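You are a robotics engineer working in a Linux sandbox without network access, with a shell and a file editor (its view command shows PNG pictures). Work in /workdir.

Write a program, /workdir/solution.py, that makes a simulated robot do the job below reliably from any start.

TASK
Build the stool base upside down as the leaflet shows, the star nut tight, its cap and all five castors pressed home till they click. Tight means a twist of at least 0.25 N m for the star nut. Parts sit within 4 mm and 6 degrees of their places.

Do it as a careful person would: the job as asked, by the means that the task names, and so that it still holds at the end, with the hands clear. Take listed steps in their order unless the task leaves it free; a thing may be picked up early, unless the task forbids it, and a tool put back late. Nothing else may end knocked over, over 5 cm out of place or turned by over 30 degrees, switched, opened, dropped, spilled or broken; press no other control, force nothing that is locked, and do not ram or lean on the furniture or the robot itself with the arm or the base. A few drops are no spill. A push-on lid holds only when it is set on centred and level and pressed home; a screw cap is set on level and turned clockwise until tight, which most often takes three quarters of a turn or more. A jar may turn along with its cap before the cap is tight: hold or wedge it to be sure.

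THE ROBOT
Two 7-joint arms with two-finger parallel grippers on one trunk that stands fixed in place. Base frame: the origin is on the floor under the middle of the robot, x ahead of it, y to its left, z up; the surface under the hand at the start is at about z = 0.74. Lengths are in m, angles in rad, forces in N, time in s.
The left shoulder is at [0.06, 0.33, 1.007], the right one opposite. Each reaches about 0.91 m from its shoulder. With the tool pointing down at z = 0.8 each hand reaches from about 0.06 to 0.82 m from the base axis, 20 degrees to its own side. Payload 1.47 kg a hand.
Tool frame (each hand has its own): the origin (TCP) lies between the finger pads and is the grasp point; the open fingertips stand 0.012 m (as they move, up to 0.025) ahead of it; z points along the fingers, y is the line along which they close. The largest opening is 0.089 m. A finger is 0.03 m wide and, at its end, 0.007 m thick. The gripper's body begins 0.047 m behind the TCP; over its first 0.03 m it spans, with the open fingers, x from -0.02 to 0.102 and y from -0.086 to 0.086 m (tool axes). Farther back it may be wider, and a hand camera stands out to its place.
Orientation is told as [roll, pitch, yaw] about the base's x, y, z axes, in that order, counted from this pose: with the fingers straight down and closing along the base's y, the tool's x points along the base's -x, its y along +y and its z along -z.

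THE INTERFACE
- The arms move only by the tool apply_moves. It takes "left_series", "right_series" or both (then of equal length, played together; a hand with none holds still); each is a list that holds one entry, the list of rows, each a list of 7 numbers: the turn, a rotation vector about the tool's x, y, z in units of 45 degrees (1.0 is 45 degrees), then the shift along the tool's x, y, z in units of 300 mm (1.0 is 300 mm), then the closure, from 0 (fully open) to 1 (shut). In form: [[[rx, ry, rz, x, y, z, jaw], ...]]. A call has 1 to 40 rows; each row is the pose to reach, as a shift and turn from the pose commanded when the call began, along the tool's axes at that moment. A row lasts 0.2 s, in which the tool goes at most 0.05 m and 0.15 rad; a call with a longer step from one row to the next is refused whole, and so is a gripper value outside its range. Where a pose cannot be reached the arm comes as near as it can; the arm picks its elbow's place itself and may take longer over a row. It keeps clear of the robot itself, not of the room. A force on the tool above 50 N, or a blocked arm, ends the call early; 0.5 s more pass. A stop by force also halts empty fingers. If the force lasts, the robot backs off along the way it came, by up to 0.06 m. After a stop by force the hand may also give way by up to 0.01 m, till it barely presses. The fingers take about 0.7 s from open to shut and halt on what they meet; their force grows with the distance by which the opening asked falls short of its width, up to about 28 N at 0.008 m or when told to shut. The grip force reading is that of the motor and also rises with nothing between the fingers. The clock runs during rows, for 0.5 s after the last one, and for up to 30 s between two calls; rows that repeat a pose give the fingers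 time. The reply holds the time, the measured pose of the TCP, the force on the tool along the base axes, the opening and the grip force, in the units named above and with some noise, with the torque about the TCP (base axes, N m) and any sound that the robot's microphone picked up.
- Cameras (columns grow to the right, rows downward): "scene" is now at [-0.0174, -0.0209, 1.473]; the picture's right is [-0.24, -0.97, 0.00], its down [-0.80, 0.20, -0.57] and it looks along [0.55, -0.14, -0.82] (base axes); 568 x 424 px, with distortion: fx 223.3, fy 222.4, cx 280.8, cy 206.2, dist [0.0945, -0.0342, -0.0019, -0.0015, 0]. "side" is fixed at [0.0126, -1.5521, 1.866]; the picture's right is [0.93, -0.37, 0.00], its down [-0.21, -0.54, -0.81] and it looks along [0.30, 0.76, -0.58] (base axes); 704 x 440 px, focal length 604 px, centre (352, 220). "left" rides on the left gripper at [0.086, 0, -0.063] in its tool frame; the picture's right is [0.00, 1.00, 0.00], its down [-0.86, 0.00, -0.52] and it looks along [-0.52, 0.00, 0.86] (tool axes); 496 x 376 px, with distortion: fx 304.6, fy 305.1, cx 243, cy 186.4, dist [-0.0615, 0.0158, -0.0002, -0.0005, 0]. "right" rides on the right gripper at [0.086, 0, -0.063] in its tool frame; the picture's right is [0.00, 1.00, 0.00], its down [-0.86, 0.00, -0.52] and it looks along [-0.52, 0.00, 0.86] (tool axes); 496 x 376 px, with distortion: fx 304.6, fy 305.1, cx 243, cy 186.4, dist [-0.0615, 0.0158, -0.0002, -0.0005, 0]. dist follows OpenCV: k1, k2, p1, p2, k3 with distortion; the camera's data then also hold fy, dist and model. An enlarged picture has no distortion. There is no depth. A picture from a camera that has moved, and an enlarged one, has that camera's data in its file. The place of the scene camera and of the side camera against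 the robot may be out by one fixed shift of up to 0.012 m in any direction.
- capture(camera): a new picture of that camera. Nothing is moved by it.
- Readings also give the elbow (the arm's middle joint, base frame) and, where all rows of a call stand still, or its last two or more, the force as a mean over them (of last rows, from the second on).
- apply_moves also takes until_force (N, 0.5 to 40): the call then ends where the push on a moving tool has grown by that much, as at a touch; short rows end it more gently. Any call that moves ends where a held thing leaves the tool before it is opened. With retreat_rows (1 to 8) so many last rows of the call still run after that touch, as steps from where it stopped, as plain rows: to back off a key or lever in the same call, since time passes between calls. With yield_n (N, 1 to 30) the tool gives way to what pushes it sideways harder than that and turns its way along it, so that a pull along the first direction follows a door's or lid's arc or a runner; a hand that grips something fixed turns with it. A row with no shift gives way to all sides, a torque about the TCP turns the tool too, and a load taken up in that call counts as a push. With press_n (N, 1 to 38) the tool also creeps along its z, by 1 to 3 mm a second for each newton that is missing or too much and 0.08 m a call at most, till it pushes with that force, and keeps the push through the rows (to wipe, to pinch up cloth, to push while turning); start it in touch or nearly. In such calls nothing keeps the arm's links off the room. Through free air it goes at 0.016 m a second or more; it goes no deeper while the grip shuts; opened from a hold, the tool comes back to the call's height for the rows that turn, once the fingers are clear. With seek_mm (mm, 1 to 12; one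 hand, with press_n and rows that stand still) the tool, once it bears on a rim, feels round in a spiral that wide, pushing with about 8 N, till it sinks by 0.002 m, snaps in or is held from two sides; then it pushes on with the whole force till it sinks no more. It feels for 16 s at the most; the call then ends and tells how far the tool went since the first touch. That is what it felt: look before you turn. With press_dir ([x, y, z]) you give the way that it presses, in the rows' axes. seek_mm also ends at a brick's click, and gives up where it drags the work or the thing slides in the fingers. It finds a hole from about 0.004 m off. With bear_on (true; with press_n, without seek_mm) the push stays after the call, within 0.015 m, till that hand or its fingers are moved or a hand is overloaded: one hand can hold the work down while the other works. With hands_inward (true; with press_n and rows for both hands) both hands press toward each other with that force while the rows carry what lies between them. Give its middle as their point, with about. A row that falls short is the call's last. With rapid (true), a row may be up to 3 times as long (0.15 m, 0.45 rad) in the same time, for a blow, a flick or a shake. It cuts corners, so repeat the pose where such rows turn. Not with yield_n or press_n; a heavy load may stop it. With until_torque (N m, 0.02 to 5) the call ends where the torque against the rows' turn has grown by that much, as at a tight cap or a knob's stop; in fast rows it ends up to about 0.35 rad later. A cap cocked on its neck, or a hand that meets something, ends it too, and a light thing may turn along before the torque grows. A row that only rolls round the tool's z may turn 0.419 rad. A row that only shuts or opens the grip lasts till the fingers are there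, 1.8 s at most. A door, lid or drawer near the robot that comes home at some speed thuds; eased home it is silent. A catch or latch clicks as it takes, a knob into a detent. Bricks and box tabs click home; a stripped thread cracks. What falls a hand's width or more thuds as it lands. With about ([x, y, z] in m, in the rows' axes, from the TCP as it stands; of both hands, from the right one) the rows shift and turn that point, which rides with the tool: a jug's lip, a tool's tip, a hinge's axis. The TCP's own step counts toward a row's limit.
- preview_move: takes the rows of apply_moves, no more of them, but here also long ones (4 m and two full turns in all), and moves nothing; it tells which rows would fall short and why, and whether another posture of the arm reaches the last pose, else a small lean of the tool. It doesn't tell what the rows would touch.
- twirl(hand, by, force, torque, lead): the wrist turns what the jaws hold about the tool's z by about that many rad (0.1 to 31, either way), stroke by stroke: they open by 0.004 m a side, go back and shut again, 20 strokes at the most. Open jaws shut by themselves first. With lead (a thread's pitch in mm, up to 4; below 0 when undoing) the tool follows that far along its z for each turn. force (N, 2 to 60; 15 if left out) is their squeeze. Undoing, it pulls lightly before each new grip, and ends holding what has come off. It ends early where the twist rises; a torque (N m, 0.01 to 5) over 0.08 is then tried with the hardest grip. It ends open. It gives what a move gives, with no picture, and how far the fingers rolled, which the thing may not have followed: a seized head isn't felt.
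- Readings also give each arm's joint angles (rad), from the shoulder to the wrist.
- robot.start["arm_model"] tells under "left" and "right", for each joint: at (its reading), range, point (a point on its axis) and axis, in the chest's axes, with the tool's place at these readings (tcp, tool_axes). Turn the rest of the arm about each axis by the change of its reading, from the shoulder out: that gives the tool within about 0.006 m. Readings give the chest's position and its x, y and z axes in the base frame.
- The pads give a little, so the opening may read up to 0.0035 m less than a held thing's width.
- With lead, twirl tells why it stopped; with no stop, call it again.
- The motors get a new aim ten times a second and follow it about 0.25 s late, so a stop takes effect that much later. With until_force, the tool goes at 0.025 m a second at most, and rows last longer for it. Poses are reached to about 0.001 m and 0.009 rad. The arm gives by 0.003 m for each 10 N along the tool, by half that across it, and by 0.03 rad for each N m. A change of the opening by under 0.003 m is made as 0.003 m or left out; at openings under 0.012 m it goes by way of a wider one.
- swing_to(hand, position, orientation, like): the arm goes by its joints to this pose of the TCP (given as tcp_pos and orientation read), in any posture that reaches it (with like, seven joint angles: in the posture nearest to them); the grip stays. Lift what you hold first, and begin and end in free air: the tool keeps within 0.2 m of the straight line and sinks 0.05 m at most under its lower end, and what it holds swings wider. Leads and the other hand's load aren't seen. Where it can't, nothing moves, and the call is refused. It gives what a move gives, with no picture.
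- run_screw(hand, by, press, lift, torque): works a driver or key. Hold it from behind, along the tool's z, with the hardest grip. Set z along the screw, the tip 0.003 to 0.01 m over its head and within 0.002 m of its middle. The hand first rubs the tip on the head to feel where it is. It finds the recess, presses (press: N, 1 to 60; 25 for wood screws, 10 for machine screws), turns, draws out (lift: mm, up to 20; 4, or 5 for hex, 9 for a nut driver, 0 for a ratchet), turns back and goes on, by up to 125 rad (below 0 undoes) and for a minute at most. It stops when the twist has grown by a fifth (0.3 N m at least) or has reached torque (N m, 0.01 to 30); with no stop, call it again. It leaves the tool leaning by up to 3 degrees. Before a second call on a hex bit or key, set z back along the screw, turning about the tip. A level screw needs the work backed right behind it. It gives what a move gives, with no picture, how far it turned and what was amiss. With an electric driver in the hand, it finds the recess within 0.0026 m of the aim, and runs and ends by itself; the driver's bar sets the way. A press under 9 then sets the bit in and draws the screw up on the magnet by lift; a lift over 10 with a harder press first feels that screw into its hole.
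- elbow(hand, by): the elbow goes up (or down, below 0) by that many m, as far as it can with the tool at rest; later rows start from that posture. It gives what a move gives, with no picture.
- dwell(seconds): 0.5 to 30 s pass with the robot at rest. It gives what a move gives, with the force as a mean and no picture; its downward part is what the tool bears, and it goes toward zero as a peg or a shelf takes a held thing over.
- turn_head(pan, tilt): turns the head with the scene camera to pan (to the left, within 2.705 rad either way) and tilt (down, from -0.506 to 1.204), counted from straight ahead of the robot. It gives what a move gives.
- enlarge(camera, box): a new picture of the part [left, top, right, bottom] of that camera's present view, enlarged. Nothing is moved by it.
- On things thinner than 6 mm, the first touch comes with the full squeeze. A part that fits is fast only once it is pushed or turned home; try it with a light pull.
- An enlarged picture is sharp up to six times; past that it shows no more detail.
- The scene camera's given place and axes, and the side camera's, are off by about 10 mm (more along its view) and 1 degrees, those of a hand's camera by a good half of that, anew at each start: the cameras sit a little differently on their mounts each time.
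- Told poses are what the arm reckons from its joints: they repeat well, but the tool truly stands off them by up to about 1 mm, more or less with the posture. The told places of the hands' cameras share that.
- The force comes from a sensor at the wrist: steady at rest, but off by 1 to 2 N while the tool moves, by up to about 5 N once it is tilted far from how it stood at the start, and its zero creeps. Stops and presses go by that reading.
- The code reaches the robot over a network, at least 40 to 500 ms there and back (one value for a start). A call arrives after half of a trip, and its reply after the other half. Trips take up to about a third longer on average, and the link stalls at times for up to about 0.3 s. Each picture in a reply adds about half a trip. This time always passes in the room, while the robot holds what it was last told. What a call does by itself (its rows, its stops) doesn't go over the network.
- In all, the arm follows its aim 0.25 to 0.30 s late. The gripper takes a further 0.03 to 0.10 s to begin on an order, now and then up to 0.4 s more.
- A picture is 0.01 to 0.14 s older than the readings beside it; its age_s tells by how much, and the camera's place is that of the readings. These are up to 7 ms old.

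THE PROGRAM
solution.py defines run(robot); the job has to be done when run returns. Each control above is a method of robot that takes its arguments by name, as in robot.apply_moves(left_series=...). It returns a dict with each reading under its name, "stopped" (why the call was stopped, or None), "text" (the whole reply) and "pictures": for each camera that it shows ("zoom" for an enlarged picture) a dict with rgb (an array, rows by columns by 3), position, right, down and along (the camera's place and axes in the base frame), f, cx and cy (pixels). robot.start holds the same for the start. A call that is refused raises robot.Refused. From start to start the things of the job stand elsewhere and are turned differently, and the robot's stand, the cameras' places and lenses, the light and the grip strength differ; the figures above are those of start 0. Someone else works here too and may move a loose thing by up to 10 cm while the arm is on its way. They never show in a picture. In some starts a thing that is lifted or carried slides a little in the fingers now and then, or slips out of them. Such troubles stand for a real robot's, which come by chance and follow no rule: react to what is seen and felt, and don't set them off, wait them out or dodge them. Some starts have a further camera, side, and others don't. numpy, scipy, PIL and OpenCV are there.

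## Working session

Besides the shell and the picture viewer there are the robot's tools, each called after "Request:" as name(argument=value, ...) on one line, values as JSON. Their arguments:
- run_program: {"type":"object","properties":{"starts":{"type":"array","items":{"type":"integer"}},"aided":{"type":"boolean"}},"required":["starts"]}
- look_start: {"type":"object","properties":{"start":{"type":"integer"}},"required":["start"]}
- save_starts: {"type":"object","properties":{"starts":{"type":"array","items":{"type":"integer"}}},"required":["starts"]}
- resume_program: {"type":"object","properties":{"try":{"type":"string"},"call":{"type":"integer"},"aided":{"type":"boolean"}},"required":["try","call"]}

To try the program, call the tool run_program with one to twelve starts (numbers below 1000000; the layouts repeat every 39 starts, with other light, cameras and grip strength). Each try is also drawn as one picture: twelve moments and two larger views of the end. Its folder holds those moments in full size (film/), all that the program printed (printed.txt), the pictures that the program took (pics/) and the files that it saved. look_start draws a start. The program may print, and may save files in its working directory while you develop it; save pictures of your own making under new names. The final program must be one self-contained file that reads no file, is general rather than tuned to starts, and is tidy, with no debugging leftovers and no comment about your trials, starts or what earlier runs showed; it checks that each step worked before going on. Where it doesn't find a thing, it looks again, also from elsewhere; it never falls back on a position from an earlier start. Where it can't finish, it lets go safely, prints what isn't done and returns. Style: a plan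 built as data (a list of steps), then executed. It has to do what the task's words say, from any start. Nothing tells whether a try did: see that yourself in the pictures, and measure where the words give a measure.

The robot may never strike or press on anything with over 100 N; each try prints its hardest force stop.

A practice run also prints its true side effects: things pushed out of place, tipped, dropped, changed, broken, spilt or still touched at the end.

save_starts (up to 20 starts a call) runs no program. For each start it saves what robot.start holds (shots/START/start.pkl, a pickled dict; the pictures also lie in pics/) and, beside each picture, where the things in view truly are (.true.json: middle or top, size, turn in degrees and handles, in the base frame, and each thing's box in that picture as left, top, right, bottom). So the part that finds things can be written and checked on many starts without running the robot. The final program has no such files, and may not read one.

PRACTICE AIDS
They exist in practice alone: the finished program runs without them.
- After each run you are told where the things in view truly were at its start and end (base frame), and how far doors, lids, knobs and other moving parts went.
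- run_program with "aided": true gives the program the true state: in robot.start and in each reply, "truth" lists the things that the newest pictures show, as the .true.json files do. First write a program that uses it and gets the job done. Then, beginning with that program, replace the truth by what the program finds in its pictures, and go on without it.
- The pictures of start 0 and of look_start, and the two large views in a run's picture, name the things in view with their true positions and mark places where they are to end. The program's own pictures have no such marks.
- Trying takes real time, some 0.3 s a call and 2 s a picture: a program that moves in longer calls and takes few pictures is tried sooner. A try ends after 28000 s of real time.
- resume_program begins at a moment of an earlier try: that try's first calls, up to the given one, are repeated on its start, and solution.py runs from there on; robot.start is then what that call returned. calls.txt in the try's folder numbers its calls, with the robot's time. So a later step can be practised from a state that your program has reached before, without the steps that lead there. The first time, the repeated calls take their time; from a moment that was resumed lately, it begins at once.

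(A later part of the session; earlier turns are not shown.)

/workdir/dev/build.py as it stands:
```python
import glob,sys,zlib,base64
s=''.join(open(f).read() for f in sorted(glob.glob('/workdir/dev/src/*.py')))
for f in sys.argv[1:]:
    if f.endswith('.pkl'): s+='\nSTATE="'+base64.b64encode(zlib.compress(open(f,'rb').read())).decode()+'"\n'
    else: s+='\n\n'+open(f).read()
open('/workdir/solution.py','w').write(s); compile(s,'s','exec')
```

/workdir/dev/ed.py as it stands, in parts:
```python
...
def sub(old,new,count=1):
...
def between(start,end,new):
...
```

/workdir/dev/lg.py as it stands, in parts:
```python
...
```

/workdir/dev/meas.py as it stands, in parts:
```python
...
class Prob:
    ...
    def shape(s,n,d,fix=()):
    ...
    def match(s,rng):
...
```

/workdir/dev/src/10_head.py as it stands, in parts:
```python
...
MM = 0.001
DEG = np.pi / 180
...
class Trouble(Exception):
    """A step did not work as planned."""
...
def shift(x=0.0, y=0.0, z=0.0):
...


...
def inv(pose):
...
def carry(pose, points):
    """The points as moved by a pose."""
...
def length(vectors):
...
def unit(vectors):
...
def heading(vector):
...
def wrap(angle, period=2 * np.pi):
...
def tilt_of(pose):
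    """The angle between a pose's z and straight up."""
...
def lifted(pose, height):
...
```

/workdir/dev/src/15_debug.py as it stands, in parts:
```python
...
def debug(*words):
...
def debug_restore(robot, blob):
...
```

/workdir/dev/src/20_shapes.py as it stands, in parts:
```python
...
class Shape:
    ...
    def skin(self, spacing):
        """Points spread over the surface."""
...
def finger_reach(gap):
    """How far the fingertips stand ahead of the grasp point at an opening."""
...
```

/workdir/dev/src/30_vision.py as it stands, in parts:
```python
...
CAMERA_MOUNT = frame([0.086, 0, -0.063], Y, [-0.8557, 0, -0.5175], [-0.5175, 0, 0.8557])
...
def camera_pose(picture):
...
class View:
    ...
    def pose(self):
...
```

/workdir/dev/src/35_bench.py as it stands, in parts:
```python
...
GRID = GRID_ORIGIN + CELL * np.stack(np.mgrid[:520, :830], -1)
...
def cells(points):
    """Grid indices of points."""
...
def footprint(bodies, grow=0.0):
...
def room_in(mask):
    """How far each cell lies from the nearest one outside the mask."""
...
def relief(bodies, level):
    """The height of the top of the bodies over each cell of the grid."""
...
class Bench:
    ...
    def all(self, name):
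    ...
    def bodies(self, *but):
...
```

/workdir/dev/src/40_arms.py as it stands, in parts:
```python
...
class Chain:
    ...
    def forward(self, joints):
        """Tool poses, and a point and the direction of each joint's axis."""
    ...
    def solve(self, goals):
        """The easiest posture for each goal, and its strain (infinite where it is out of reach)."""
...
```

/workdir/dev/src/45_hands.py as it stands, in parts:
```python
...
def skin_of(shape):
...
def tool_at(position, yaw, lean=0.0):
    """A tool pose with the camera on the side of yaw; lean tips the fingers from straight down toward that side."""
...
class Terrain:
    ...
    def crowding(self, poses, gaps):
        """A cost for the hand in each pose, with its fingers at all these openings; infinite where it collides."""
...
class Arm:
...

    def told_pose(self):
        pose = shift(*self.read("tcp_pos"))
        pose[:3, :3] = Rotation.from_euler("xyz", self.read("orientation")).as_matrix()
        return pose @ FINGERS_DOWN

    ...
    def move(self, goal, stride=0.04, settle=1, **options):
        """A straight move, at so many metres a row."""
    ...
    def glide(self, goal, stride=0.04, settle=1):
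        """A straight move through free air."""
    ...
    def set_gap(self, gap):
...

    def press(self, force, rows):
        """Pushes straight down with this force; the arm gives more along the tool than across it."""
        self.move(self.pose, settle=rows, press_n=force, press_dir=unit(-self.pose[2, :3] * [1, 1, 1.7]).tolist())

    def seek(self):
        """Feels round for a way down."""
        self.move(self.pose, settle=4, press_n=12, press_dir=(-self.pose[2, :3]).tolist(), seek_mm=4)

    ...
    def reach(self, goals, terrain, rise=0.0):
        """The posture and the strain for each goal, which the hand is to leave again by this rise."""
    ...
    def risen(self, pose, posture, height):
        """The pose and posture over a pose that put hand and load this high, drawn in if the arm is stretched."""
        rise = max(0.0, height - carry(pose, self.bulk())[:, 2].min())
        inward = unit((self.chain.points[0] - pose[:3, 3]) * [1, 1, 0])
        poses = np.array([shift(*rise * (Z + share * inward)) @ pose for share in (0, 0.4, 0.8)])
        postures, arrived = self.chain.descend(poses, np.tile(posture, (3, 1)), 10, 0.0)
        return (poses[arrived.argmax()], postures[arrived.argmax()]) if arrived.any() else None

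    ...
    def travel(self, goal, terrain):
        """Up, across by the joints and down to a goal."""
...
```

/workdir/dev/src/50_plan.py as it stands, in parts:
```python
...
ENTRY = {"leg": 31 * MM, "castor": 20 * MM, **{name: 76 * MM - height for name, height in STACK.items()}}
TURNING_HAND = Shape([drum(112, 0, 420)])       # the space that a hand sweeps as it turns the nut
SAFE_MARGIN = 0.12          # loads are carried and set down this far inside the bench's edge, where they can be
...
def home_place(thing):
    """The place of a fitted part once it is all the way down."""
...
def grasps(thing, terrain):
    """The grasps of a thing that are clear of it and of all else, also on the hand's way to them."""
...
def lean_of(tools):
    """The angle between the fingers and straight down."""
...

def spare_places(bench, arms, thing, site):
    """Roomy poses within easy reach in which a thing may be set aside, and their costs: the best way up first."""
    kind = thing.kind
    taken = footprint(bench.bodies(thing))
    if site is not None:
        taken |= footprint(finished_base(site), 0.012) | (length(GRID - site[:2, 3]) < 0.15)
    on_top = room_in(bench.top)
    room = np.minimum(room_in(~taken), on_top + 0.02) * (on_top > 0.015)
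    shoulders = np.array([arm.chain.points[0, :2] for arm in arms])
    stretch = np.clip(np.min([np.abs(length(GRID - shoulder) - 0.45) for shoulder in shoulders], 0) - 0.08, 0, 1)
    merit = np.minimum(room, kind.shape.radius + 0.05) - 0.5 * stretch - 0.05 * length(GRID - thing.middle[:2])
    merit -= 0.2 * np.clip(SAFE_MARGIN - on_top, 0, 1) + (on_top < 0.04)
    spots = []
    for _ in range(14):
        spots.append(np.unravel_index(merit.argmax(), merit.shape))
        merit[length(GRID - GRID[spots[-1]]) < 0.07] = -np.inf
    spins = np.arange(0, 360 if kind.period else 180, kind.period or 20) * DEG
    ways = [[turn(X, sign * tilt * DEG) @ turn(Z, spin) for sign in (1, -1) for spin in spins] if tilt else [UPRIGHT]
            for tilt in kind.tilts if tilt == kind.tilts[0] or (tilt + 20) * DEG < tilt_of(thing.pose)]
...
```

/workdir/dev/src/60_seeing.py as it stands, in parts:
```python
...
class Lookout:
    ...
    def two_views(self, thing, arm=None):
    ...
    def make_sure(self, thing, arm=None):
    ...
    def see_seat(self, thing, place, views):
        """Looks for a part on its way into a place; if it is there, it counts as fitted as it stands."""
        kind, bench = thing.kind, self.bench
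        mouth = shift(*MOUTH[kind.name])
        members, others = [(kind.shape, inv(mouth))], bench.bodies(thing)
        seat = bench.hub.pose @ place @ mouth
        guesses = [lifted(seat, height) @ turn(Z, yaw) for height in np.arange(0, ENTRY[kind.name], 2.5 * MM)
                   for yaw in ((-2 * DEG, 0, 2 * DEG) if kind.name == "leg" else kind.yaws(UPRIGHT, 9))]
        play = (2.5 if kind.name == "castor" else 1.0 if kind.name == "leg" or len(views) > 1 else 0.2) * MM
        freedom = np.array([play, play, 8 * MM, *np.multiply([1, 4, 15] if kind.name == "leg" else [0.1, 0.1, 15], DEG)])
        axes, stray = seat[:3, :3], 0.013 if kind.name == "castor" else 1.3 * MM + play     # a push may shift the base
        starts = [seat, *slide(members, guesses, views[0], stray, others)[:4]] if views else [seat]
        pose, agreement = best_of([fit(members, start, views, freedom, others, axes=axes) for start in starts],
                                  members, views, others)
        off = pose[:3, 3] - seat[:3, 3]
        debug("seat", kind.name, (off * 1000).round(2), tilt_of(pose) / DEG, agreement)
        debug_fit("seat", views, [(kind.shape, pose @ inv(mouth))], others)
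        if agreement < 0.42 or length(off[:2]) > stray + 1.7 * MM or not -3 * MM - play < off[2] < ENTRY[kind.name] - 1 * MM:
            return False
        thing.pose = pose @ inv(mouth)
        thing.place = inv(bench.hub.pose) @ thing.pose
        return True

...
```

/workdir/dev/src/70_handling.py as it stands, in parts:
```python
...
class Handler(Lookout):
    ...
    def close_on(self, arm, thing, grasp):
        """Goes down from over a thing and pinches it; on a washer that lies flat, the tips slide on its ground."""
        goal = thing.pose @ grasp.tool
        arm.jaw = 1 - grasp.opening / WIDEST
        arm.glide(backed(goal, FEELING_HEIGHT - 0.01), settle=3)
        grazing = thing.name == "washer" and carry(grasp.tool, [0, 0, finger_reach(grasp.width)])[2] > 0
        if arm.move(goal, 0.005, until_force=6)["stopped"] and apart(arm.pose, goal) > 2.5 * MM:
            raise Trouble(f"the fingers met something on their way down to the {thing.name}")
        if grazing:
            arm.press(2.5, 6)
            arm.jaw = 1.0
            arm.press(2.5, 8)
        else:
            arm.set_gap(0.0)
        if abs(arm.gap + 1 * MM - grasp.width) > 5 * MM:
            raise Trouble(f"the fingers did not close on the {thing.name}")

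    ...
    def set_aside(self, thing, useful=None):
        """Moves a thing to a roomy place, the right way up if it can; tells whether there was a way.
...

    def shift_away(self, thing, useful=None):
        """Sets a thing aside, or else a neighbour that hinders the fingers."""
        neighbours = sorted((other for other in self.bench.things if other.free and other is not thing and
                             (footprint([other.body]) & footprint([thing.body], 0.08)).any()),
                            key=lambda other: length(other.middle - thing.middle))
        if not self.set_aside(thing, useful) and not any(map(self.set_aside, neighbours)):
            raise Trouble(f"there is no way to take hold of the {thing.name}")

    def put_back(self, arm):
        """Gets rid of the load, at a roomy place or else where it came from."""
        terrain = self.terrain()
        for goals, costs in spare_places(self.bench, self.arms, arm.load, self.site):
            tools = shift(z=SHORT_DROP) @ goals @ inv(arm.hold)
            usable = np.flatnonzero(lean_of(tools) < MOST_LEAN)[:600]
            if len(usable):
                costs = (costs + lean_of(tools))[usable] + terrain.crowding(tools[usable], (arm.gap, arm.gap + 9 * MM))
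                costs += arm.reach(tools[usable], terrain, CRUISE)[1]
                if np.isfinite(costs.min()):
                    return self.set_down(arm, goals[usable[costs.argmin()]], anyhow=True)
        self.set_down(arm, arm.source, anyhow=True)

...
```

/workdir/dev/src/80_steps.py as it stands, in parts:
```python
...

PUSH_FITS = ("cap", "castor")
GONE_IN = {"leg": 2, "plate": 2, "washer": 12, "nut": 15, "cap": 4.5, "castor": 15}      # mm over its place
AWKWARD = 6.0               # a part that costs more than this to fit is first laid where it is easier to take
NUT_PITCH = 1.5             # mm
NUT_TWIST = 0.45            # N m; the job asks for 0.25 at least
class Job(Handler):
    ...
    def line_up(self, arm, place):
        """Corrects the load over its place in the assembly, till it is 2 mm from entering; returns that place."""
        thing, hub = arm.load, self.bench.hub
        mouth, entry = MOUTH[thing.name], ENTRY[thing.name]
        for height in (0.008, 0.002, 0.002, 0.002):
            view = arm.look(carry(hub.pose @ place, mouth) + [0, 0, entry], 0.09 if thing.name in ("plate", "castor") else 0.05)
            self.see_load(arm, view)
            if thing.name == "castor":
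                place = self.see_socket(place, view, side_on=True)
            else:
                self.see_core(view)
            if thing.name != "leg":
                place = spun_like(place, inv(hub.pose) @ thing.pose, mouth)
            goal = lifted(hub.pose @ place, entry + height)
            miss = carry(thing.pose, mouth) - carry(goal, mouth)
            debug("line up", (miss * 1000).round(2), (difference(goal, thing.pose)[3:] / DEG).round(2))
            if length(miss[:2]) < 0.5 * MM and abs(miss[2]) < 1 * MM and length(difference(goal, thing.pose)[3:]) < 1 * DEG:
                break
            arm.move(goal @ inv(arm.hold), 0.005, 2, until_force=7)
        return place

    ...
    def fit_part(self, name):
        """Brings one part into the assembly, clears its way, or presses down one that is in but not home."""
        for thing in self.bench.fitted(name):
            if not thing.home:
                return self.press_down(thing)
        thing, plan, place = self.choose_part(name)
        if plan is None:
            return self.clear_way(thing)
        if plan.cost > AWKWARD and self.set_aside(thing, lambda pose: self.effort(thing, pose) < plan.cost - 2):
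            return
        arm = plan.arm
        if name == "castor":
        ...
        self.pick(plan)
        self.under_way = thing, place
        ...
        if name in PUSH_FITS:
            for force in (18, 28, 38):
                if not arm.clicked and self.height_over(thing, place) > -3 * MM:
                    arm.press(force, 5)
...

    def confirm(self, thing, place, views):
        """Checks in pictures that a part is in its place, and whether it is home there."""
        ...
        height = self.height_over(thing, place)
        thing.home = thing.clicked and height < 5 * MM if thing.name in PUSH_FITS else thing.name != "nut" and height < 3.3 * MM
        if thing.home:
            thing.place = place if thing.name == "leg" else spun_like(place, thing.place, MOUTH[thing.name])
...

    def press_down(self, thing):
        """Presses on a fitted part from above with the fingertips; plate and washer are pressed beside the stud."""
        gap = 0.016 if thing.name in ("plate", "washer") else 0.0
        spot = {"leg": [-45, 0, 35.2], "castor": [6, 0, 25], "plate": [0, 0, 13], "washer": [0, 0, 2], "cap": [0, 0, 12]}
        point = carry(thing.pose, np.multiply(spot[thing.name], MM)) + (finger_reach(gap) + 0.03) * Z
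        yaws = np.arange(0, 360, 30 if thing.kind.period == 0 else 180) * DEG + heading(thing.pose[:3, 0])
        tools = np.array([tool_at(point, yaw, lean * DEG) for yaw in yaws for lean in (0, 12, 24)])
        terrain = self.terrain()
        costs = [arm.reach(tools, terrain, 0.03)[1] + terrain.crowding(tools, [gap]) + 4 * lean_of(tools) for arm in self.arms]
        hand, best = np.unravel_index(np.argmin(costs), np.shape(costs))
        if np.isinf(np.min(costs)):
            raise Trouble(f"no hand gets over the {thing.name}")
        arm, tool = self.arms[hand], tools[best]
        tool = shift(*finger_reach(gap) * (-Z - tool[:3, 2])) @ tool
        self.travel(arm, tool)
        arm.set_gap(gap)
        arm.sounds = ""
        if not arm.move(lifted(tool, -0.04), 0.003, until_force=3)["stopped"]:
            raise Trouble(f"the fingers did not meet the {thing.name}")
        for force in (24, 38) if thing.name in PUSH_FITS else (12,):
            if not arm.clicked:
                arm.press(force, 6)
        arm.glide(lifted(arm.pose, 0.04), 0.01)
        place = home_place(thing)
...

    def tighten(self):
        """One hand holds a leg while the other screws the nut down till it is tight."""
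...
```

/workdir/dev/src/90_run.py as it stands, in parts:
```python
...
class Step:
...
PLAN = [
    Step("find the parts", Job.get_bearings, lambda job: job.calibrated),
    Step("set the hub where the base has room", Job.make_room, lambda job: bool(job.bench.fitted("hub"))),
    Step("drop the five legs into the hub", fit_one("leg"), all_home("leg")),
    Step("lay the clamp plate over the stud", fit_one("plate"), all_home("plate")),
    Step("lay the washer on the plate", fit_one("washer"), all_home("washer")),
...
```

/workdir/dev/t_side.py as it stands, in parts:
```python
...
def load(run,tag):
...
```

```bash
cd /workdir/dev; cat > t_comp.py <<'E'
from t_side import *
import re,sys
rows=[]
chains=None
for run in sorted(glob.glob('/workdir/runs/'+(sys.argv[1] if len(sys.argv)>1 else '02[0-3]')+'_*')):
    look=None;prev=None;name=None
    ss=sorted(glob.glob(run+'/s0*.pkl'))
    if not ss: continue
    job=debug_restore(None,pickle.load(open(ss[0],'rb')))
    for l in open(run+'/log.txt'):
        if l.startswith('pick'): name=l.split()[1]
        m=re.match(r'\s+#(\d+) look',l)
        if m: look=int(m.group(1));continue
        m=re.match(r"\s+#(\d+) t=\S+ (\w) \w+ (\{.*\})? ?\[([^\]]*)\] F \[([^\]]*)\] M \[([^\]]*)\]",l)
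        if not m: continue
        p=np.array(eval(m.group(4)));F=np.array(eval(m.group(5)));M=np.array(eval(m.group(6)));o=eval(m.group(3)) if m.group(3) else {}
        if o.get('press_n',0)==18 and 'seek_mm' not in o and 'stopped' not in l and prev is not None:
            z=pickle.load(open(f'{run}/v{look:04d}.pkl','rb'))['picture']
            tool=camera_pose(z)@inv(CAMERA_MOUNT);tool[:3,3]=prev
            arm=job.arms[m.group(2)=='r']
            q,st=arm.chain.solve([tool])
            if np.isfinite(st[0]):
                P,pts,ax=arm.chain.forward(q)
                J=np.concatenate([np.cross(ax[0],P[0,:3,3]-pts[0]),ax[0]],1).T
                rows.append(dict(name=name,J=J,R=tool[:3,:3],d=tool[:3,:3]@np.array(o['press_dir']),F=F,M=M,a=p-prev,sh=arm.chain.points[0],p=p,click='snap' in l or 'click' in l))
        if 'press_n' not in o: prev=p
pickle.dump(rows,open('presses.pkl','wb'));print(len(rows))
E
python3 t_comp.py; cat > t_comp2.py <<'E'
import pickle,numpy as np
from scipy.optimize import least_squares
np.set_printoptions(precision=3,suppress=True,linewidth=200)
rows=pickle.load(open('presses.pkl','rb'))
def res(c,rows=rows):
    out=[]
    for r in rows:
        e=r['J'][:3]@(c[:7]*(r['J'].T@np.concatenate([r['F']-[0,0,-1],r['M']*c[7]])))
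        v=r['a']-e; v=v-r['d']*(v@r['d']); out.append(v*1000)
    return np.concatenate(out)
s=least_squares(res,np.r_[np.full(7,0.001),1],bounds=(0,[1]*7+[2]),loss='soft_l1',x_scale=0.001)
print(s.x*1000,np.std(res(s.x)),np.std(res(s.x*0)))
for n in('cap','castor'):
    R=[r for r in rows if r['name']==n]
    print(n,len(R),np.std(res(s.x,R)),np.std(res(s.x*0,R)))
    for r in R[:12]:
        C=r['J'][:3]@np.diag(s.x[:7])@r['J'][:3].T;w=C@[0,0,-1];inw=(r['sh']-r['p'])[:2];rr=np.hypot(*inw);inw/=rr
        print('  r',round(rr,2),'d',r['d'][:2]/-r['d'][2]@inw,'F',r['F'][:2]@inw/r['F'][2],'moved',r['a'][:2]@inw*1000,'want',w[:2]@inw/-w[2],np.cross(inw,w[:2])/-w[2],'mm/N',-w[2]*1000)
E
python3 t_comp2.py 2>&1 | grep -v Deprec
```

```text
256
  print('  r',round(rr,2),'d',r['d'][:2]/-r['d'][2]@inw,'F',r['F'][:2]@inw/r['F'][2],'moved',r['a'][:2]@inw*1000,'want',w[:2]@inw/-w[2],np.cross(inw,w[:2])/-w[2],'mm/N',-w[2]*1000)
[   0.655    0.835    0.229    0.013    0.       0.413 1000.    2000.   ] 0.4249569201642109 0.8326577714258224
cap 39 0.32658321054438433 0.6056968589944557
  r 0.47 d 0.00024279167859094018 F 0.4655067481747637 moved -0.5700591193038256 want 0.4043257093971583 0.04102384321010785 mm/N 0.18562340747021827
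  r 0.54 d 0.0016871754436392102 F 0.4817215112709989 moved -0.49519159910887 want 0.3491700685664371 -0.02499699972336839 mm/N 0.24218677671448396
  r 0.56 d 0.09599091994421607 F 0.45210159579033404 moved 0.3350671919616224 want 0.3109465654134715 -0.02378592362843791 mm/N 0.2532906197332982
  r 0.54 d 0.0024395220173858644 F 0.4753824826630508 moved -0.873139712156264 want 0.34722730111950617 -0.02524158911274532 mm/N 0.24371560260602054
  r 0.58 d 0.0005103677691975825 F 0.3855391430126615 moved -1.0567706570053512 want 0.32573424868867173 -0.018640868727132318 mm/N 0.27642173945382265
  r 0.53 d -0.0009499099798811137 F 0.5451387354282762 moved -0.5230393795456362 want 0.35914292723675173 -0.02788593870152556 mm/N 0.23195387793983716
  r 0.57 d 0.0008429585249803806 F 0.4585656647149732 moved -0.7528921438700427 want 0.326657016621808 -0.018674890595585362 mm/N 0.27043486017474966
  r 0.57 d 0.026019844316854262 F 0.5059793092341326 moved 0.03621485172168955 want 0.31348606408556523 -0.03962732226681088 mm/N 0.2604562140293342
  r 0.5 d -0.000962494601606078 F 0.48306847660175994 moved -0.530221313784639 want 0.38286550071148184 -0.03656980961421437 mm/N 0.20453068066157623
  r 0.54 d 0.09565059098704956 F 0.40507900232313576 moved 0.3044468239710328 want 0.3213542428436992 -0.02916675181196308 mm/N 0.24061413707590623
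  r 0.47 d -0.002988649307596638 F 0.5163658244957042 moved -0.2721638639300241 want 0.40363924076053187 -0.04072924372284246 mm/N 0.18614244010608685
  r 0.5 d -0.025455468766673324 F 0.4300588159325687 moved -1.4387905136869006 want 0.3647960663699137 0.008681083769434595 mm/N 0.21247518515003624
castor 217 0.4402400771936867 0.8517736114985109
  r 0.4 d 0.25390740115391647 F 0.09854145577620274 moved -0.11765447171870162 want 0.39184714866046266 0.03012497709249911 mm/N 0.1415755259414791
  r 0.3 d 0.2536213753101566 F 0.06683663494741318 moved -0.1523606832918443 want 0.4612777070776621 0.09098815313408969 mm/N 0.08036731121872148
  r 0.51 d 0.218685629099098 F -0.09020949791397237 moved 0.15058836437068304 want 0.3178595500856573 0.04152178595951985 mm/N 0.20734936692622497
  r 0.63 d 0.0019379730864788147 F 0.3778989433500729 moved -0.33286641005736567 want 0.27328444424038106 0.03532470267229043 mm/N 0.27348624373511304
  r 0.67 d -0.1027328116981538 F 0.6311326484347003 moved -1.4050105932160302 want 0.29039819460965516 0.038744848941321706 mm/N 0.31493533606549357
  r 0.42 d 0.22298491302281212 F 0.1888510554150278 moved -0.15366612386913686 want 0.38653514170412634 0.0017260425220930321 mm/N 0.1516584434250803
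  r 0.37 d 0.23509071199184972 F 0.07467209818300105 moved -0.3541590942393866 want 0.421234134548764 -0.05704886470284941 mm/N 0.1150345071274019
  r 0.53 d 0.21191652415214451 F 0.17633673880285053 moved 0.21720565559650365 want 0.3370980414881279 -0.029111417637584344 mm/N 0.23490514238770988
  r 0.56 d 0.08082955751836408 F 0.294370596961823 moved -0.34553370904105496 want 0.32743712737764463 -0.022802277468037997 mm/N 0.2524457908539235
  r 0.76 d -0.1339510211473389 F 0.4625923425525691 moved -2.415775108864549 want 0.26536580959941014 -0.02323736551412026 mm/N 0.47366489872332185
  r 0.42 d 0.24590067589235629 F 0.06398106890284744 moved 0.21197117273305924 want 0.3773624716935412 0.052642168171778525 mm/N 0.1475571607547412
  r 0.49 d 0.2134914262847088 F 0.33526255060142346 moved -0.04020107012115203 want 0.3546179635883197 0.024848420326959487 mm/N 0.20419328593124095
```

```bash
cd /workdir/dev; cp -r src src_old8; cat > e1.py <<'E'
from ed import *
between('    def press(self, force, rows):','    def seek(self):','''    def press(self, force, rows, inward=0.25):
        """Pushes down with this force; the arm gives about its shoulder, so the push is aimed a little inward."""
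        way = unit(inward * self.inward(self.pose) - Z)
        self.move(self.pose, settle=rows, press_n=force, press_dir=(way @ self.pose[:3, :3]).tolist())

''')
sub('''        inward = unit((self.chain.points[0] - pose[:3, 3]) * [1, 1, 0])
        poses = np.array([shift(*rise * (Z + share * inward)) @ pose for share in (0, 0.4, 0.8)])''',
'''        poses = np.array([shift(*rise * (Z + share * self.inward(pose))) @ pose for share in (0, 0.4, 0.8)])''')
sub('''    def told_pose(self):''','''    def inward(self, pose):
        """The level direction from a pose toward the shoulder."""
        return unit((self.chain.points[0] - pose[:3, 3]) * [1, 1, 0])

    def told_pose(self):''')
sub('''            arm.press(2.5, 6)
            arm.jaw = 1.0
            arm.press(2.5, 8)''','''            arm.press(2.5, 6, inward=0)
            arm.jaw = 1.0
            arm.press(2.5, 8, inward=0)''')
sub('''0.013 if kind.name == "castor" else 1.3 * MM + play     # a push may shift the base''','''0.013 if kind.name in PUSH_FITS else 1.3 * MM + play     # a push may shift the base''')
sub('''PUSH_FITS = ("cap", "castor")
''','')
sub('''TURNING_HAND = Shape''','''PUSH_FITS = ("cap", "castor")
TURNING_HAND = Shape''')
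sub('''            arm.move(goal @ inv(arm.hold), 0.005, 2, until_force=7)
''','''            stopped = arm.move(goal @ inv(arm.hold), 0.005, 2, until_force=7)["stopped"]
            if stopped and thing.pose[2, 3] - goal[2, 3] > 6 * MM:
                raise Trouble(f"the {thing.name} met something over its place")
''')
sub('''        thing.home = thing.clicked and height < 5 * MM if thing.name in PUSH_FITS else thing.name != "nut" and height < 3.3 * MM
''','''        thing.home = height < HOME.get(thing.name, -np.inf) * MM and (thing.clicked or thing.name not in PUSH_FITS)
''')
sub('''AWKWARD = 6.0 ''','''HOME = {"leg": 3.3, "plate": 3.3, "washer": 8, "cap": 5, "castor": 5}     # the same, as one picture tells it
AWKWARD = 6.0 ''')
between('    def press_down(self, thing):','    def tighten(self):','''    def press_down(self, thing):
        """Presses on a fitted part from above with the fingertips; plate and washer are pressed beside the stud."""
        spot = {"leg": [-45, 0, 35.2], "castor": [6, 0, 25], "plate": [0, 0, 13], "washer": [0, 0, 2], "cap": [0, 0, 12]}
        yaws = np.arange(0, 360, 30 if thing.kind.period == 0 else 180) * DEG + heading(thing.pose[:3, 0])
        gap = 0.016 if thing.name in ("plate", "washer") else 0.0
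        arm = self.finger_on(thing, carry(thing.pose, np.multiply(spot[thing.name], MM)), yaws, gap)
        if arm is None:
            raise Trouble(f"no hand gets over the {thing.name}")
        if thing.name in PUSH_FITS:
            self.click_in(arm, thing, (18, 28, 38))
        else:
            arm.move(lifted(arm.pose, -0.02), 0.001, until_force=10)
        arm.glide(lifted(arm.pose, 0.04), 0.01)
        place = home_place(thing)
        self.under_way, thing.place, thing.clicked = (thing, place), None, True
        self.confirm(thing, place, self.two_views(thing, arm))
        self.under_way = None
        if not thing.home:
            if thing.name == "leg":
                thing.place, thing.sure = None, False
            raise Trouble(f"the {thing.name} does not go home")

''')
sub('''        if thing.name in PUSH_FITS:
            self.click_in(arm, thing, (18, 28, 38))
        else:
''','''        if thing.name in PUSH_FITS:
            for force in PUSHES:
                if not arm.clicked:
                    arm.press(force, 6)
            arm.press(2, 5)
        else:
''')
sub('''            for force in (18, 28, 38):
''','''            for force in PUSHES:
''')
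sub('''NUT_PITCH = 1.5 ''','''PUSHES = (18, 28, 38)       # N, tried in turn till a part clicks
NUT_PITCH = 1.5 ''')
between('    def shift_away(self, thing, useful=None):','    def put_back(self, arm):','''    def finger_on(self, thing, spot, yaws, gap=0.0, step=np.zeros(3)):
        """Sets fingertips on a spot on top of a thing, free to go on by a step; returns the arm, if one can."""
        tools = np.array([tool_at(spot, yaw, lean * DEG) @ shift(z=-finger_reach(gap))
                          for yaw in yaws for lean in (0, 12, 24)])
        terrain, over = self.terrain(thing), shift(z=0.03) @ tools
        costs = 4 * lean_of(tools) + self.terrain().crowding(over, [gap]) + np.array(
            [arm.reach(over, terrain, 0.03)[1] + arm.reach(shift(*step) @ tools, terrain)[1] for arm in self.arms])
        for share in np.linspace(0, 1, 9) if step.any() else ():
            costs += 0.1 * terrain.crowding(shift(*share * step) @ tools, [gap])
        if np.isinf(costs.min()):
            return None
        hand, best = np.unravel_index(costs.argmin(), costs.shape)
        arm = self.arms[hand]
        self.travel(arm, over[best])
        arm.set_gap(gap)
        arm.sounds = ""
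        if not arm.move(lifted(tools[best], -0.01), 0.003, until_force=3)["stopped"]:
            raise Trouble(f"the fingers did not meet the {thing.name}")
        return arm

    def drag(self, thing):
        """Draws a thing along the bench by its top, to where it has more room; tells whether there was a way."""
        start, step = thing.middle, step_into_open(self.bench, self.arms, thing)
        top = relief([thing.body], self.bench.level)[length(GRID - start[:2]) < 0.015].max()
        yaws = heading(thing.pose[:3, 0]) + np.array([45, 90, 135, -45, -90, -135]) * DEG
        arm = step.any() and self.finger_on(thing, np.append(start[:2], top), yaws, step=step)
        debug("drag", thing.name, start, step, arm and arm.name)
        if not arm:
            return False
        arm.move(shift(*step) @ arm.pose, 0.004, press_n=5, press_dir=(-arm.pose[2, :3]).tolist())
        arm.glide(lifted(arm.pose, 0.04), 0.01)
        thing.pose, thing.sure = shift(*step) @ thing.pose, False
        self.make_sure(thing, arm)
        return True

    def thin_out(self, thing, distance):
        """Takes a loose neighbour from within this distance of a thing; tells whether there was a way."""
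        around = footprint([thing.body], distance)
        neighbours = [other for other in self.bench.things
                      if other.free and other is not thing and (footprint([other.body]) & around).any()]
        return any(self.set_aside(other, lambda pose: not (footprint([(other.kind.shape, pose)]) & around).any())
                   for other in sorted(neighbours, key=lambda other: length(other.middle - thing.middle)))

    def shift_away(self, thing, useful=None):
        """Sets a thing aside, or else makes room round it for the fingers."""
        if not (self.set_aside(thing, useful) or self.thin_out(thing, 0.03) or self.drag(thing)
                or self.thin_out(thing, 0.08)):
            raise Trouble(f"there is no way to take hold of the {thing.name}")

''')
sub('''    on_top = room_in(bench.top)
    room = np.minimum(room_in(~taken), on_top + 0.02) * (on_top > 0.015)
    shoulders = np.array([arm.chain.points[0, :2] for arm in arms])
    stretch = np.clip(np.min([np.abs(length(GRID - shoulder) - 0.45) for shoulder in shoulders], 0) - 0.08, 0, 1)
''','''    on_top, stretch = room_in(bench.top), out_of_reach(arms)
    room = np.minimum(room_in(~taken), on_top + 0.02) * (on_top > 0.015)
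    shoulders = np.array([arm.chain.points[0, :2] for arm in arms])
''')
sub('''def spare_places(bench, arms, thing, site):''','''def out_of_reach(arms):
    """How far each cell lies outside the rings in which the hands work with ease."""
    misses = [np.abs(length(GRID - arm.chain.points[0, :2]) - 0.45) for arm in arms]
    return np.clip(np.min(misses, 0) - 0.08, 0, 1)


def step_into_open(bench, arms, thing):
    """The free step along the bench that gives a thing most room and easiest reach; zero if none gains much."""
    distances, yaws = np.arange(0, 0.101, 0.005), np.arange(0, 360, 7.5) * DEG + heading(thing.pose[:3, 0])
    steps = distances[:, None] * np.column_stack([np.cos(yaws), np.sin(yaws), 0 * yaws])[:, None]
    index = cells(carry(thing.pose, skin_of(thing.kind.shape)) + steps[:, :, None])
    room, on_top = room_in(~footprint(bench.bodies(thing)))[index], room_in(bench.top)[index].min(-1)
    overlap = (room == 0).mean(-1)
    blocked = np.maximum.accumulate(overlap > overlap[:, :1] + 0.015, 1)
    merit = (np.minimum(room, 0.03) - 0.3 * out_of_reach(arms)[index]).mean(-1) - 0.04 * distances
    merit -= 0.05 * np.clip(SAFE_MARGIN - on_top, 0, 1) + np.clip(0.04 - on_top, 0, 1) + blocked
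    best = np.unravel_index(merit.argmax(), merit.shape)
    return steps[best] * (merit[best] > merit[0, 0] + 0.002)


def spare_places(bench, arms, thing, site):''')
E
python3 e1.py; cat > t_drag.py <<'E'
from t_side import *
import sys
for run in sys.argv[1:]:
    job=load(run,'end');b=job.bench
    im=np.full((*GRID.shape[:2],3),60,np.uint8);im[b.top]=120
    for t in b.things: im[footprint([t.body])]=(255,255,255) if t.free else (0,120,200)
    for t in b.things:
        if t.free:
            t0=time.time();s=step_into_open(b,job.arms,t);print(t.name,t.middle,round(tilt_of(t.pose)/DEG),'grasps',len(grasps(t,job.terrain(t))),'step',s,round(time.time()-t0,1))
            if s.any():
                cv2.arrowedLine(im,tuple(map(int,cells(t.middle)[::-1])),tuple(map(int,cells(t.middle+s)[::-1])),(0,0,255),1)
                t2=replace(t,pose=shift(*s)@t.pose);print('    then',len(grasps(t2,job.terrain(t))))
    cv2.imwrite('m.png',cv2.resize(im[::-1,::-1][80:,60:-60],None,fx=1.5,fy=1.5,interpolation=cv2.INTER_NEAREST))
E
python3 t_drag.py 023_start265
```

```text
plate [ 0.719 -0.411  0.747] 0 grasps 126 step [-0.099  0.013  0.   ] 3.2
    then 118
leg [0.621 0.309 0.759] 0 grasps 0 step [-0.001  0.05   0.   ] 3.3
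    then 13
leg [0.589 0.3   0.756] 90 grasps 0 step [-0.025  0.     0.   ] 2.6
    then 111
castor [ 0.381 -0.546  0.763] 90 grasps 263 step [0. 0. 0.] 8.4
castor [ 0.664 -0.143  0.764] 90 grasps 232 step [-0.093 -0.036  0.   ] 8.9
    then 234
castor [ 0.494 -0.161  0.764] 90 grasps 238 step [ 0. -0. -0.] 8.3
castor [ 0.346 -0.047  0.763] 90 grasps 248 step [0.024 0.008 0.   ] 8.6
    then 246
castor [ 0.61  -0.286  0.764] 90 grasps 250 step [-0.046  0.046  0.   ] 7.6
    then 237
nut [0.619 0.14  0.746] 0 grasps 60 step [-0.037  0.026  0.   ] 1.7
    then 55
washer [0.695 0.177 0.759] 0 grasps 119 step [-0.1  0.   0. ] 2.6
    then 116
cap [0.508 0.282 0.746] 0 grasps 560 step [0. 0. 0.] 3.1
```

View /workdir/dev/m.png

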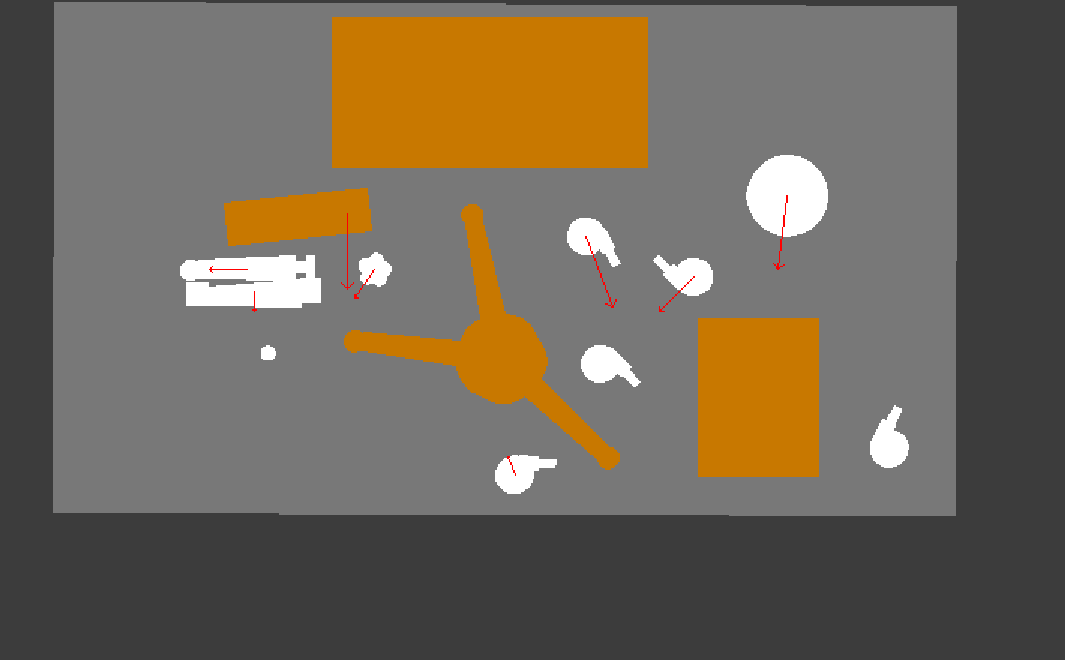

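```bash
cd /workdir/dev; cat > e2.py <<'E'
from ed import *
sub('''    index = cells(carry(thing.pose, skin_of(thing.kind.shape)) + steps[:, :, None])
''','''    skin = carry(thing.pose, skin_of(thing.kind.shape))
    index = cells(skin[::len(skin) // 400 + 1] + steps[:, :, None])
''')
sub('''    return steps[best] * (merit[best] > merit[0, 0] + 0.002)''','''    return steps[best] * (merit[best] > merit[0, 0] + 0.002 and skin[:, 2].min() < bench.level + 4 * MM)''')
sub('''"""The free step along the bench that gives a thing most room and easiest reach; zero if none gains much."""''','''"""The free step that gives a thing on the bare bench most room and easiest reach; zero if none gains much."""''')
E
python3 e2.py; python3 t_drag.py 023_start265; cat > x_drag.py <<'E'
def drag_test(job):
    global step_into_open
    real = step_into_open
    job.tested = True
    for name, k in (("leg", 0), ("leg", 2), ("castor", 0), ("nut", 0), ("cap", 0), ("plate", 0)):
        things = [t for t in job.bench.all(name) if carry(t.pose, t.kind.shape.corners)[:, 2].min() < job.bench.level + 0.004]
        if len(things) <= k: continue
        thing = things[k]
        job.make_sure(thing)
        start, yaw = thing.middle, heading(thing.pose[:3, 0])
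        step = real(job.bench, job.arms, thing)
        try:
            ok = job.drag(thing)
        except Trouble as t:
            ok = str(t)
        print("drag", name, ok, step.round(3), (thing.middle - start).round(3), round(wrap(heading(thing.pose[:3, 0]) - yaw) / DEG), round(tilt_of(thing.pose) / DEG))
PLAN[1:] = [Step("drag", drag_test, lambda job: hasattr(job, "tested"))]
E
python3 build.py x_drag.py
```

```text
plate [ 0.719 -0.411  0.747] 0 grasps 126 step [-0.099  0.013  0.   ] 3.5
    then 118
leg [0.621 0.309 0.759] 0 grasps 0 step [-0.001  0.05   0.   ] 3.5
    then 13
leg [0.589 0.3   0.756] 90 grasps 0 step [-0.025  0.     0.   ] 2.6
    then 111
castor [ 0.381 -0.546  0.763] 90 grasps 263 step [0. 0. 0.] 8.7
castor [ 0.664 -0.143  0.764] 90 grasps 232 step [-0.093 -0.036  0.   ] 8.0
    then 234
castor [ 0.494 -0.161  0.764] 90 grasps 238 step [ 0. -0. -0.] 6.8
castor [ 0.346 -0.047  0.763] 90 grasps 248 step [0.024 0.008 0.   ] 7.5
    then 246
castor [ 0.61  -0.286  0.764] 90 grasps 250 step [-0.046  0.046  0.   ] 7.3
    then 237
nut [0.619 0.14  0.746] 0 grasps 60 step [-0.037  0.026  0.   ] 1.6
    then 55
washer [0.695 0.177 0.759] 0 grasps 119 step [-0.  0.  0.] 2.3
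cap [0.508 0.282 0.746] 0 grasps 560 step [0. 0. 0.] 2.8
```

Request:
run_program(starts=[265,234,170])

```text
start 265: the program ran to its end; ended at 227 s after 125 calls; force stops 0; side effects: none; picture: runs/024_start265/film.png
truly, at the start (base frame, m): base hub middle [0.473, -0.021, 0.778], turned 38.0 degrees; base leg middle [0.355, 0.292, 0.759], turned -92.0 degrees; base leg middle [0.428, 0.265, 0.759], turned 87.0 degrees; base leg middle [0.489, 0.35, 0.759], turned 89.0 degrees; base leg middle [0.549, 0.302, 0.759], turned 85.0 degrees; base leg middle [0.62, 0.308, 0.759], turned 91.0 degrees; clamp plate middle [0.718, -0.41, 0.747], turned 117.0 degrees; hub washer middle [0.695, 0.176, 0.759], turned -85.0 degrees; star nut middle [0.608, 0.129, 0.747], turned 162.0 degrees; thread cap middle [0.686, 0.27, 0.754], turned -22.0 degrees; grey castor middle [0.484, -0.171, 0.764], turned 134.0 degrees; grey castor middle [0.377, -0.173, 0.764], turned -136.0 degrees; grey castor middle [0.346, -0.061, 0.764], turned 177.0 degrees; grey castor middle [0.619, -0.275, 0.764], turned -44.0 degrees; grey castor middle [0.653, -0.149, 0.764], turned 119.0 degrees; castor block middle [0.446, -0.375, 0.754], turned -90.0 degrees
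truly, at the end (base frame, m): base hub middle [0.473, -0.021, 0.778], turned 38.0 degrees; base leg middle [0.355, 0.292, 0.759], turned -92.0 degrees; base leg middle [0.428, 0.265, 0.759], turned 87.0 degrees; base leg middle [0.489, 0.35, 0.759], turned 89.0 degrees; base leg middle [0.549, 0.302, 0.759], turned 85.0 degrees; base leg middle [0.62, 0.308, 0.759], turned 91.0 degrees; clamp plate middle [0.624, -0.398, 0.747], turned 116.0 degrees; hub washer middle [0.695, 0.176, 0.759], turned -85.0 degrees; star nut middle [0.548, 0.152, 0.747], turned 162.0 degrees; thread cap middle [0.686, 0.27, 0.754], turned -22.0 degrees; grey castor middle [0.484, -0.171, 0.764], turned 134.0 degrees; grey castor middle [0.377, -0.173, 0.764], turned -136.0 degrees; grey castor middle [0.346, -0.061, 0.764], turned 177.0 degrees; grey castor middle [0.619, -0.275, 0.764], turned -44.0 degrees; grey castor middle [0.56, -0.183, 0.764], turned 118.0 degrees; castor block middle [0.446, -0.375, 0.754], turned -90.0 degrees
drag leg False [0. 0. 0.] [0. 0. 0.] 0 0
drag leg False [0. 0. 0.] [0. 0. 0.] 0 0
drag castor True [-0.094 -0.035  0.   ] [-0.092 -0.033 -0.   ] -1 90
drag nut True [-0.061  0.023  0.   ] [-0.06   0.022  0.   ] 0 0
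drag cap False [-0.  0.  0.] [0. 0. 0.] 0 180
drag plate True [-0.099  0.013  0.   ] [-0.093  0.011  0.   ] 0 0
all steps are done

start 234: the program ran to its end; ended at 303 s after 151 calls; force stops 0; side effects: none; picture: runs/024_start234/film.png
truly, at the start (base frame, m): base hub middle [0.399, -0.028, 0.778], turned -22.0 degrees; base leg middle [0.343, 0.181, 0.759], turned 93.0 degrees; base leg middle [0.452, 0.177, 0.759], turned 111.0 degrees; base leg middle [0.566, -0.012, 0.759], turned 66.0 degrees; base leg middle [0.552, 0.197, 0.759], turned 87.0 degrees; base leg middle [0.624, 0.193, 0.759], turned 90.0 degrees; clamp plate middle [0.633, -0.46, 0.747], turned 10.0 degrees; hub washer middle [0.684, 0.14, 0.759], turned -90.0 degrees; star nut middle [0.785, 0.083, 0.747], turned 131.0 degrees; thread cap middle [0.739, 0.307, 0.746], turned -112.0 degrees; grey castor middle [0.525, -0.205, 0.764], turned -169.0 degrees; grey castor middle [0.38, -0.341, 0.764], turned -140.0 degrees; grey castor middle [0.6, -0.332, 0.764], turned 116.0 degrees; grey castor middle [0.37, -0.639, 0.764], turned 86.0 degrees; grey castor middle [0.603, -0.619, 0.764], turned -107.0 degrees; peg board middle [0.684, 0.205, 0.752], turned -90.0 degrees
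truly, at the end (base frame, m): base hub middle [0.399, -0.028, 0.778], turned -22.0 degrees; base leg middle [0.343, 0.181, 0.759], turned 93.0 degrees; base leg middle [0.452, 0.177, 0.759], turned 111.0 degrees; base leg middle [0.492, -0.063, 0.759], turned 62.0 degrees; base leg middle [0.552, 0.197, 0.759], turned 87.0 degrees; base leg middle [0.624, 0.193, 0.759], turned 90.0 degrees; clamp plate middle [0.611, -0.43, 0.747], turned 7.0 degrees; hub washer middle [0.684, 0.14, 0.759], turned -90.0 degrees; star nut middle [0.685, 0.07, 0.747], turned 131.0 degrees; thread cap middle [0.649, 0.331, 0.746], turned -112.0 degrees; grey castor middle [0.525, -0.205, 0.764], turned -169.0 degrees; grey castor middle [0.38, -0.341, 0.764], turned -140.0 degrees; grey castor middle [0.6, -0.332, 0.764], turned 116.0 degrees; grey castor middle [0.37, -0.639, 0.764], turned 86.0 degrees; grey castor middle [0.506, -0.599, 0.764], turned -107.0 degrees; castor block middle [0.446, -0.475, 0.754], turned -90.0 degrees
drag leg the fingers did not meet the leg [-0.072 -0.069  0.   ] [0. 0. 0.] 0 0
drag leg False [-0.  0.  0.] [0. 0. 0.] 0 0
drag castor True [-0.098  0.019  0.   ] [-0.097  0.019 -0.   ] 0 90
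drag nut True [-0.099 -0.013  0.   ] [-0.1   -0.013 -0.   ] 0 0
drag cap True [-0.097  0.026  0.   ] [-0.09   0.024  0.   ] 0 0
drag plate True [-0.025  0.032  0.   ] [-0.022  0.03   0.   ] -1 0
all steps are done

start 170: the program ran to its end; ended at 325 s after 165 calls; force stops 0; side effects: none; picture: runs/024_start170/film.png
truly, at the start (base frame, m): base hub middle [0.518, -0.244, 0.778], turned 0.0 degrees; base leg middle [0.466, 0.324, 0.759], turned 87.0 degrees; base leg middle [0.548, 0.145, 0.759], turned 95.0 degrees; base leg middle [0.665, -0.137, 0.759], turned -174.0 degrees; base leg middle [0.646, 0.225, 0.759], turned 63.0 degrees; base leg middle [0.713, 0.015, 0.759], turned 148.0 degrees; clamp plate middle [0.767, -0.276, 0.747], turned -85.0 degrees; hub washer middle [0.777, 0.129, 0.759], turned -83.0 degrees; star nut middle [0.752, 0.406, 0.747], turned 70.0 degrees; thread cap middle [0.756, 0.341, 0.746], turned 165.0 degrees; grey castor middle [0.646, -0.261, 0.764], turned 145.0 degrees; grey castor middle [0.635, -0.373, 0.764], turned -137.0 degrees; grey castor middle [0.746, -0.431, 0.764], turned -110.0 degrees; grey castor middle [0.756, -0.533, 0.764], turned -88.0 degrees; grey castor middle [0.738, -0.632, 0.764], turned 64.0 degrees; castor block middle [0.546, -0.475, 0.754], turned -90.0 degrees
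truly, at the end (base frame, m): base hub middle [0.518, -0.244, 0.778], turned 0.0 degrees; base leg middle [0.466, 0.324, 0.759], turned 87.0 degrees; base leg middle [0.548, 0.145, 0.759], turned 95.0 degrees; base leg middle [0.568, -0.133, 0.759], turned -174.0 degrees; base leg middle [0.61, 0.265, 0.759], turned 68.0 degrees; base leg middle [0.713, 0.015, 0.759], turned 148.0 degrees; clamp plate middle [0.708, -0.321, 0.747], turned -86.0 degrees; hub washer middle [0.777, 0.129, 0.759], turned -83.0 degrees; star nut middle [0.652, 0.399, 0.747], turned 71.0 degrees; thread cap middle [0.675, 0.293, 0.746], turned 165.0 degrees; grey castor middle [0.646, -0.261, 0.764], turned 145.0 degrees; grey castor middle [0.635, -0.373, 0.764], turned -137.0 degrees; grey castor middle [0.746, -0.431, 0.764], turned -110.0 degrees; grey castor middle [0.718, -0.513, 0.764], turned -91.0 degrees; grey castor middle [0.738, -0.632, 0.764], turned 64.0 degrees; castor block middle [0.546, -0.475, 0.754], turned -90.0 degrees
drag leg True [-0.1    0.003  0.   ] [-0.098  0.004  0.   ] 0 0
drag leg True [-0.036  0.042  0.   ] [-0.037  0.04   0.   ] 5 0
drag castor True [-0.052  0.029  0.   ] [-0.038  0.02   0.   ] -3 90
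drag nut True [-0.1   -0.008  0.   ] [-0.1   -0.008 -0.   ] 0 0
drag cap True [-0.087 -0.05   0.   ] [-0.081 -0.048  0.   ] 0 0
drag plate True [-0.064 -0.048  0.   ] [-0.059 -0.046  0.   ] -1 0
all steps are done
```

```bash
cd /workdir/dev; grep -n "drag\|found leg" ../runs/024_start234/log.txt | head -20; W=200 python3 lg.py 024_start234 60 80 a
```

```text
48:found leg [0.3446 0.181  0.7594] 1.11 0.52 0
49:found leg [0.4534 0.1766 0.7593] 1.07 0.5 0
50:found leg [ 0.5663 -0.0113  0.7597] 1.13 0.58 0
51:found leg [0.5534 0.1967 0.7591] 1.03 0.51 0
52:found leg [0.6257 0.1932 0.7593] 0.91 0.53 0
53:found leg [ 0.8768 -0.733   0.7564] 0.59 0.36 90
54:found leg [ 0.3978 -0.7312  0.7563] 0.53 0.32 90
68:STATE 39 drag real 94
82:drag leg [0.4529 0.1765 0.7593] [-0.  0.  0.] False
99:drag castor [ 0.5905 -0.6151  0.7647] [-0.0981  0.0192  0.    ] right
127:drag nut [0.7863 0.0829 0.7472] [-0.0992 -0.013   0.    ] left
157:drag cap [0.7402 0.3069 0.7463] [-0.0966  0.0259  0.    ] left
187:drag plate [ 0.6345 -0.4599  0.7472] [-0.0245  0.0316  0.    ] right
#60 t=141.6 r apply [0.6129 -0.5807 0.8612] F [-0.2 -0.3 -0.3] M [0.05 -0.03 -0.01] gap 0.0888 0.1
#61 t=143.7 r swing [0.5898 -0.6148 0.8572] F [0.0 -0.2 -0.2] M [0.03 0.0 0.0] gap 0.0888 0
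#62 t=145.7 r apply [0.5919 -0.6152 0.844] F [-0.2 0.2 -0.2] M [-0.03 -0.03 0.0] gap 0.0888 0
#63 t=147.4 r apply [0.5917 -0.6151 0.8437] F [-0.1 0.0 -0.4] M [0.01 -0.02 0.0] gap 0 22.7
#64 t=150.4 r apply {'until_force': 3} [0.59 -0.6152 0.8152] F [-0.2 -0.2 0.5] M [0.01 -0.06 0.0] gap 0 23.2 stopped in row 12 (right hand): far along as the tool got
drag castor [ 0.5905 -0.6151 0.7647] [-0.0981 0.0192 0. ] right
#65 t=156.4 r apply {'press_n': 5 } [0.4944 -0.5967 0.8147] F [1.2 -0.1 5.2] M [0.01 -0.03 -0.01] gap 0 22
#66 t=158.1 r apply [0.4925 -0.5962 0.8513] F [-0.1 -0.2 0.1] M [0.02 -0.02 0.0] gap 0 23.2
#67 t=159.9 r apply [0.4925 -0.5962 0.8513] F [0.0 -0.2 -0.3] M [0.04 -0.01 0.0] gap 0.0888 0.1
#68 t=161.0 r apply [0.4922 -0.5959 0.8575] F [-0.1 -0.3 -0.5] M [0.05 -0.01 -0.01] gap 0.0888 0.2
#69 t=163.3 r swing [0.4718 -0.6314 0.8639] F [-0.1 0.8 -1.1] M [-0.02 -0.04 -0.04] gap 0.0888 0
#70 t=164.4 r apply [0.4724 -0.6313 0.8587] F [-0.1 0.6 -0.4] M [-0.05 -0.03 -0.03] gap 0.0888 0.1
#71 look r [ 0.2 0.1 0.1 -0.5 -0.4 -0. ]
#72 t=165.7 r apply [0.4722 -0.6313 0.8634] F [0.0 0.8 -0.6] M [-0.05 -0.03 -0.04] gap 0.0888 0.1
#73 t=167.8 r swing [0.512 -0.5622 0.8612] F [0.2 -0.8 0.2] M [0.13 0.02 -0.03] gap 0.0888 0.1
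#74 look r [ 0.7 -0.4 -0.3 -0.9 -0.6 -0.8]
examine castor [ 0.4933 -0.5957 0.7644] 90 0.732
 leaning [ 0.4933 -0.5955 0.7656] 90 0.7416 0.001429
#75 t=170.9 r swing [0.2798 -0.5603 1.0599] F [-0.2 0.1 0.1] M [0.0 -0.03 0.0] gap 0.0888 0
#76 t=173.7 l swing [0.7516 0.1053 0.8636] F [0.8 0.5 0.2] M [-0.03 0.11 -0.02] gap 0.0888 0
#77 t=175.0 l apply [0.7511 0.1034 0.8328] F [1.2 0.8 0.3] M [-0.09 0.18 -0.06] gap 0.0888 0.1
#78 look l [ 0. -0.5 0.6 -0.4 1.4 -0.1]
#79 t=176.5 l apply [0.7512 0.1042 0.8629] F [0.0 0.6 0.1] M [-0.07 0.02 -0.01] gap 0.0888 0
#80 t=180.5 l swing [0.7704 0.1119 0.8612] F [0.6 0.4 0.1] M [-0.04 0.09 -0.01] gap 0.0888 0.1
```

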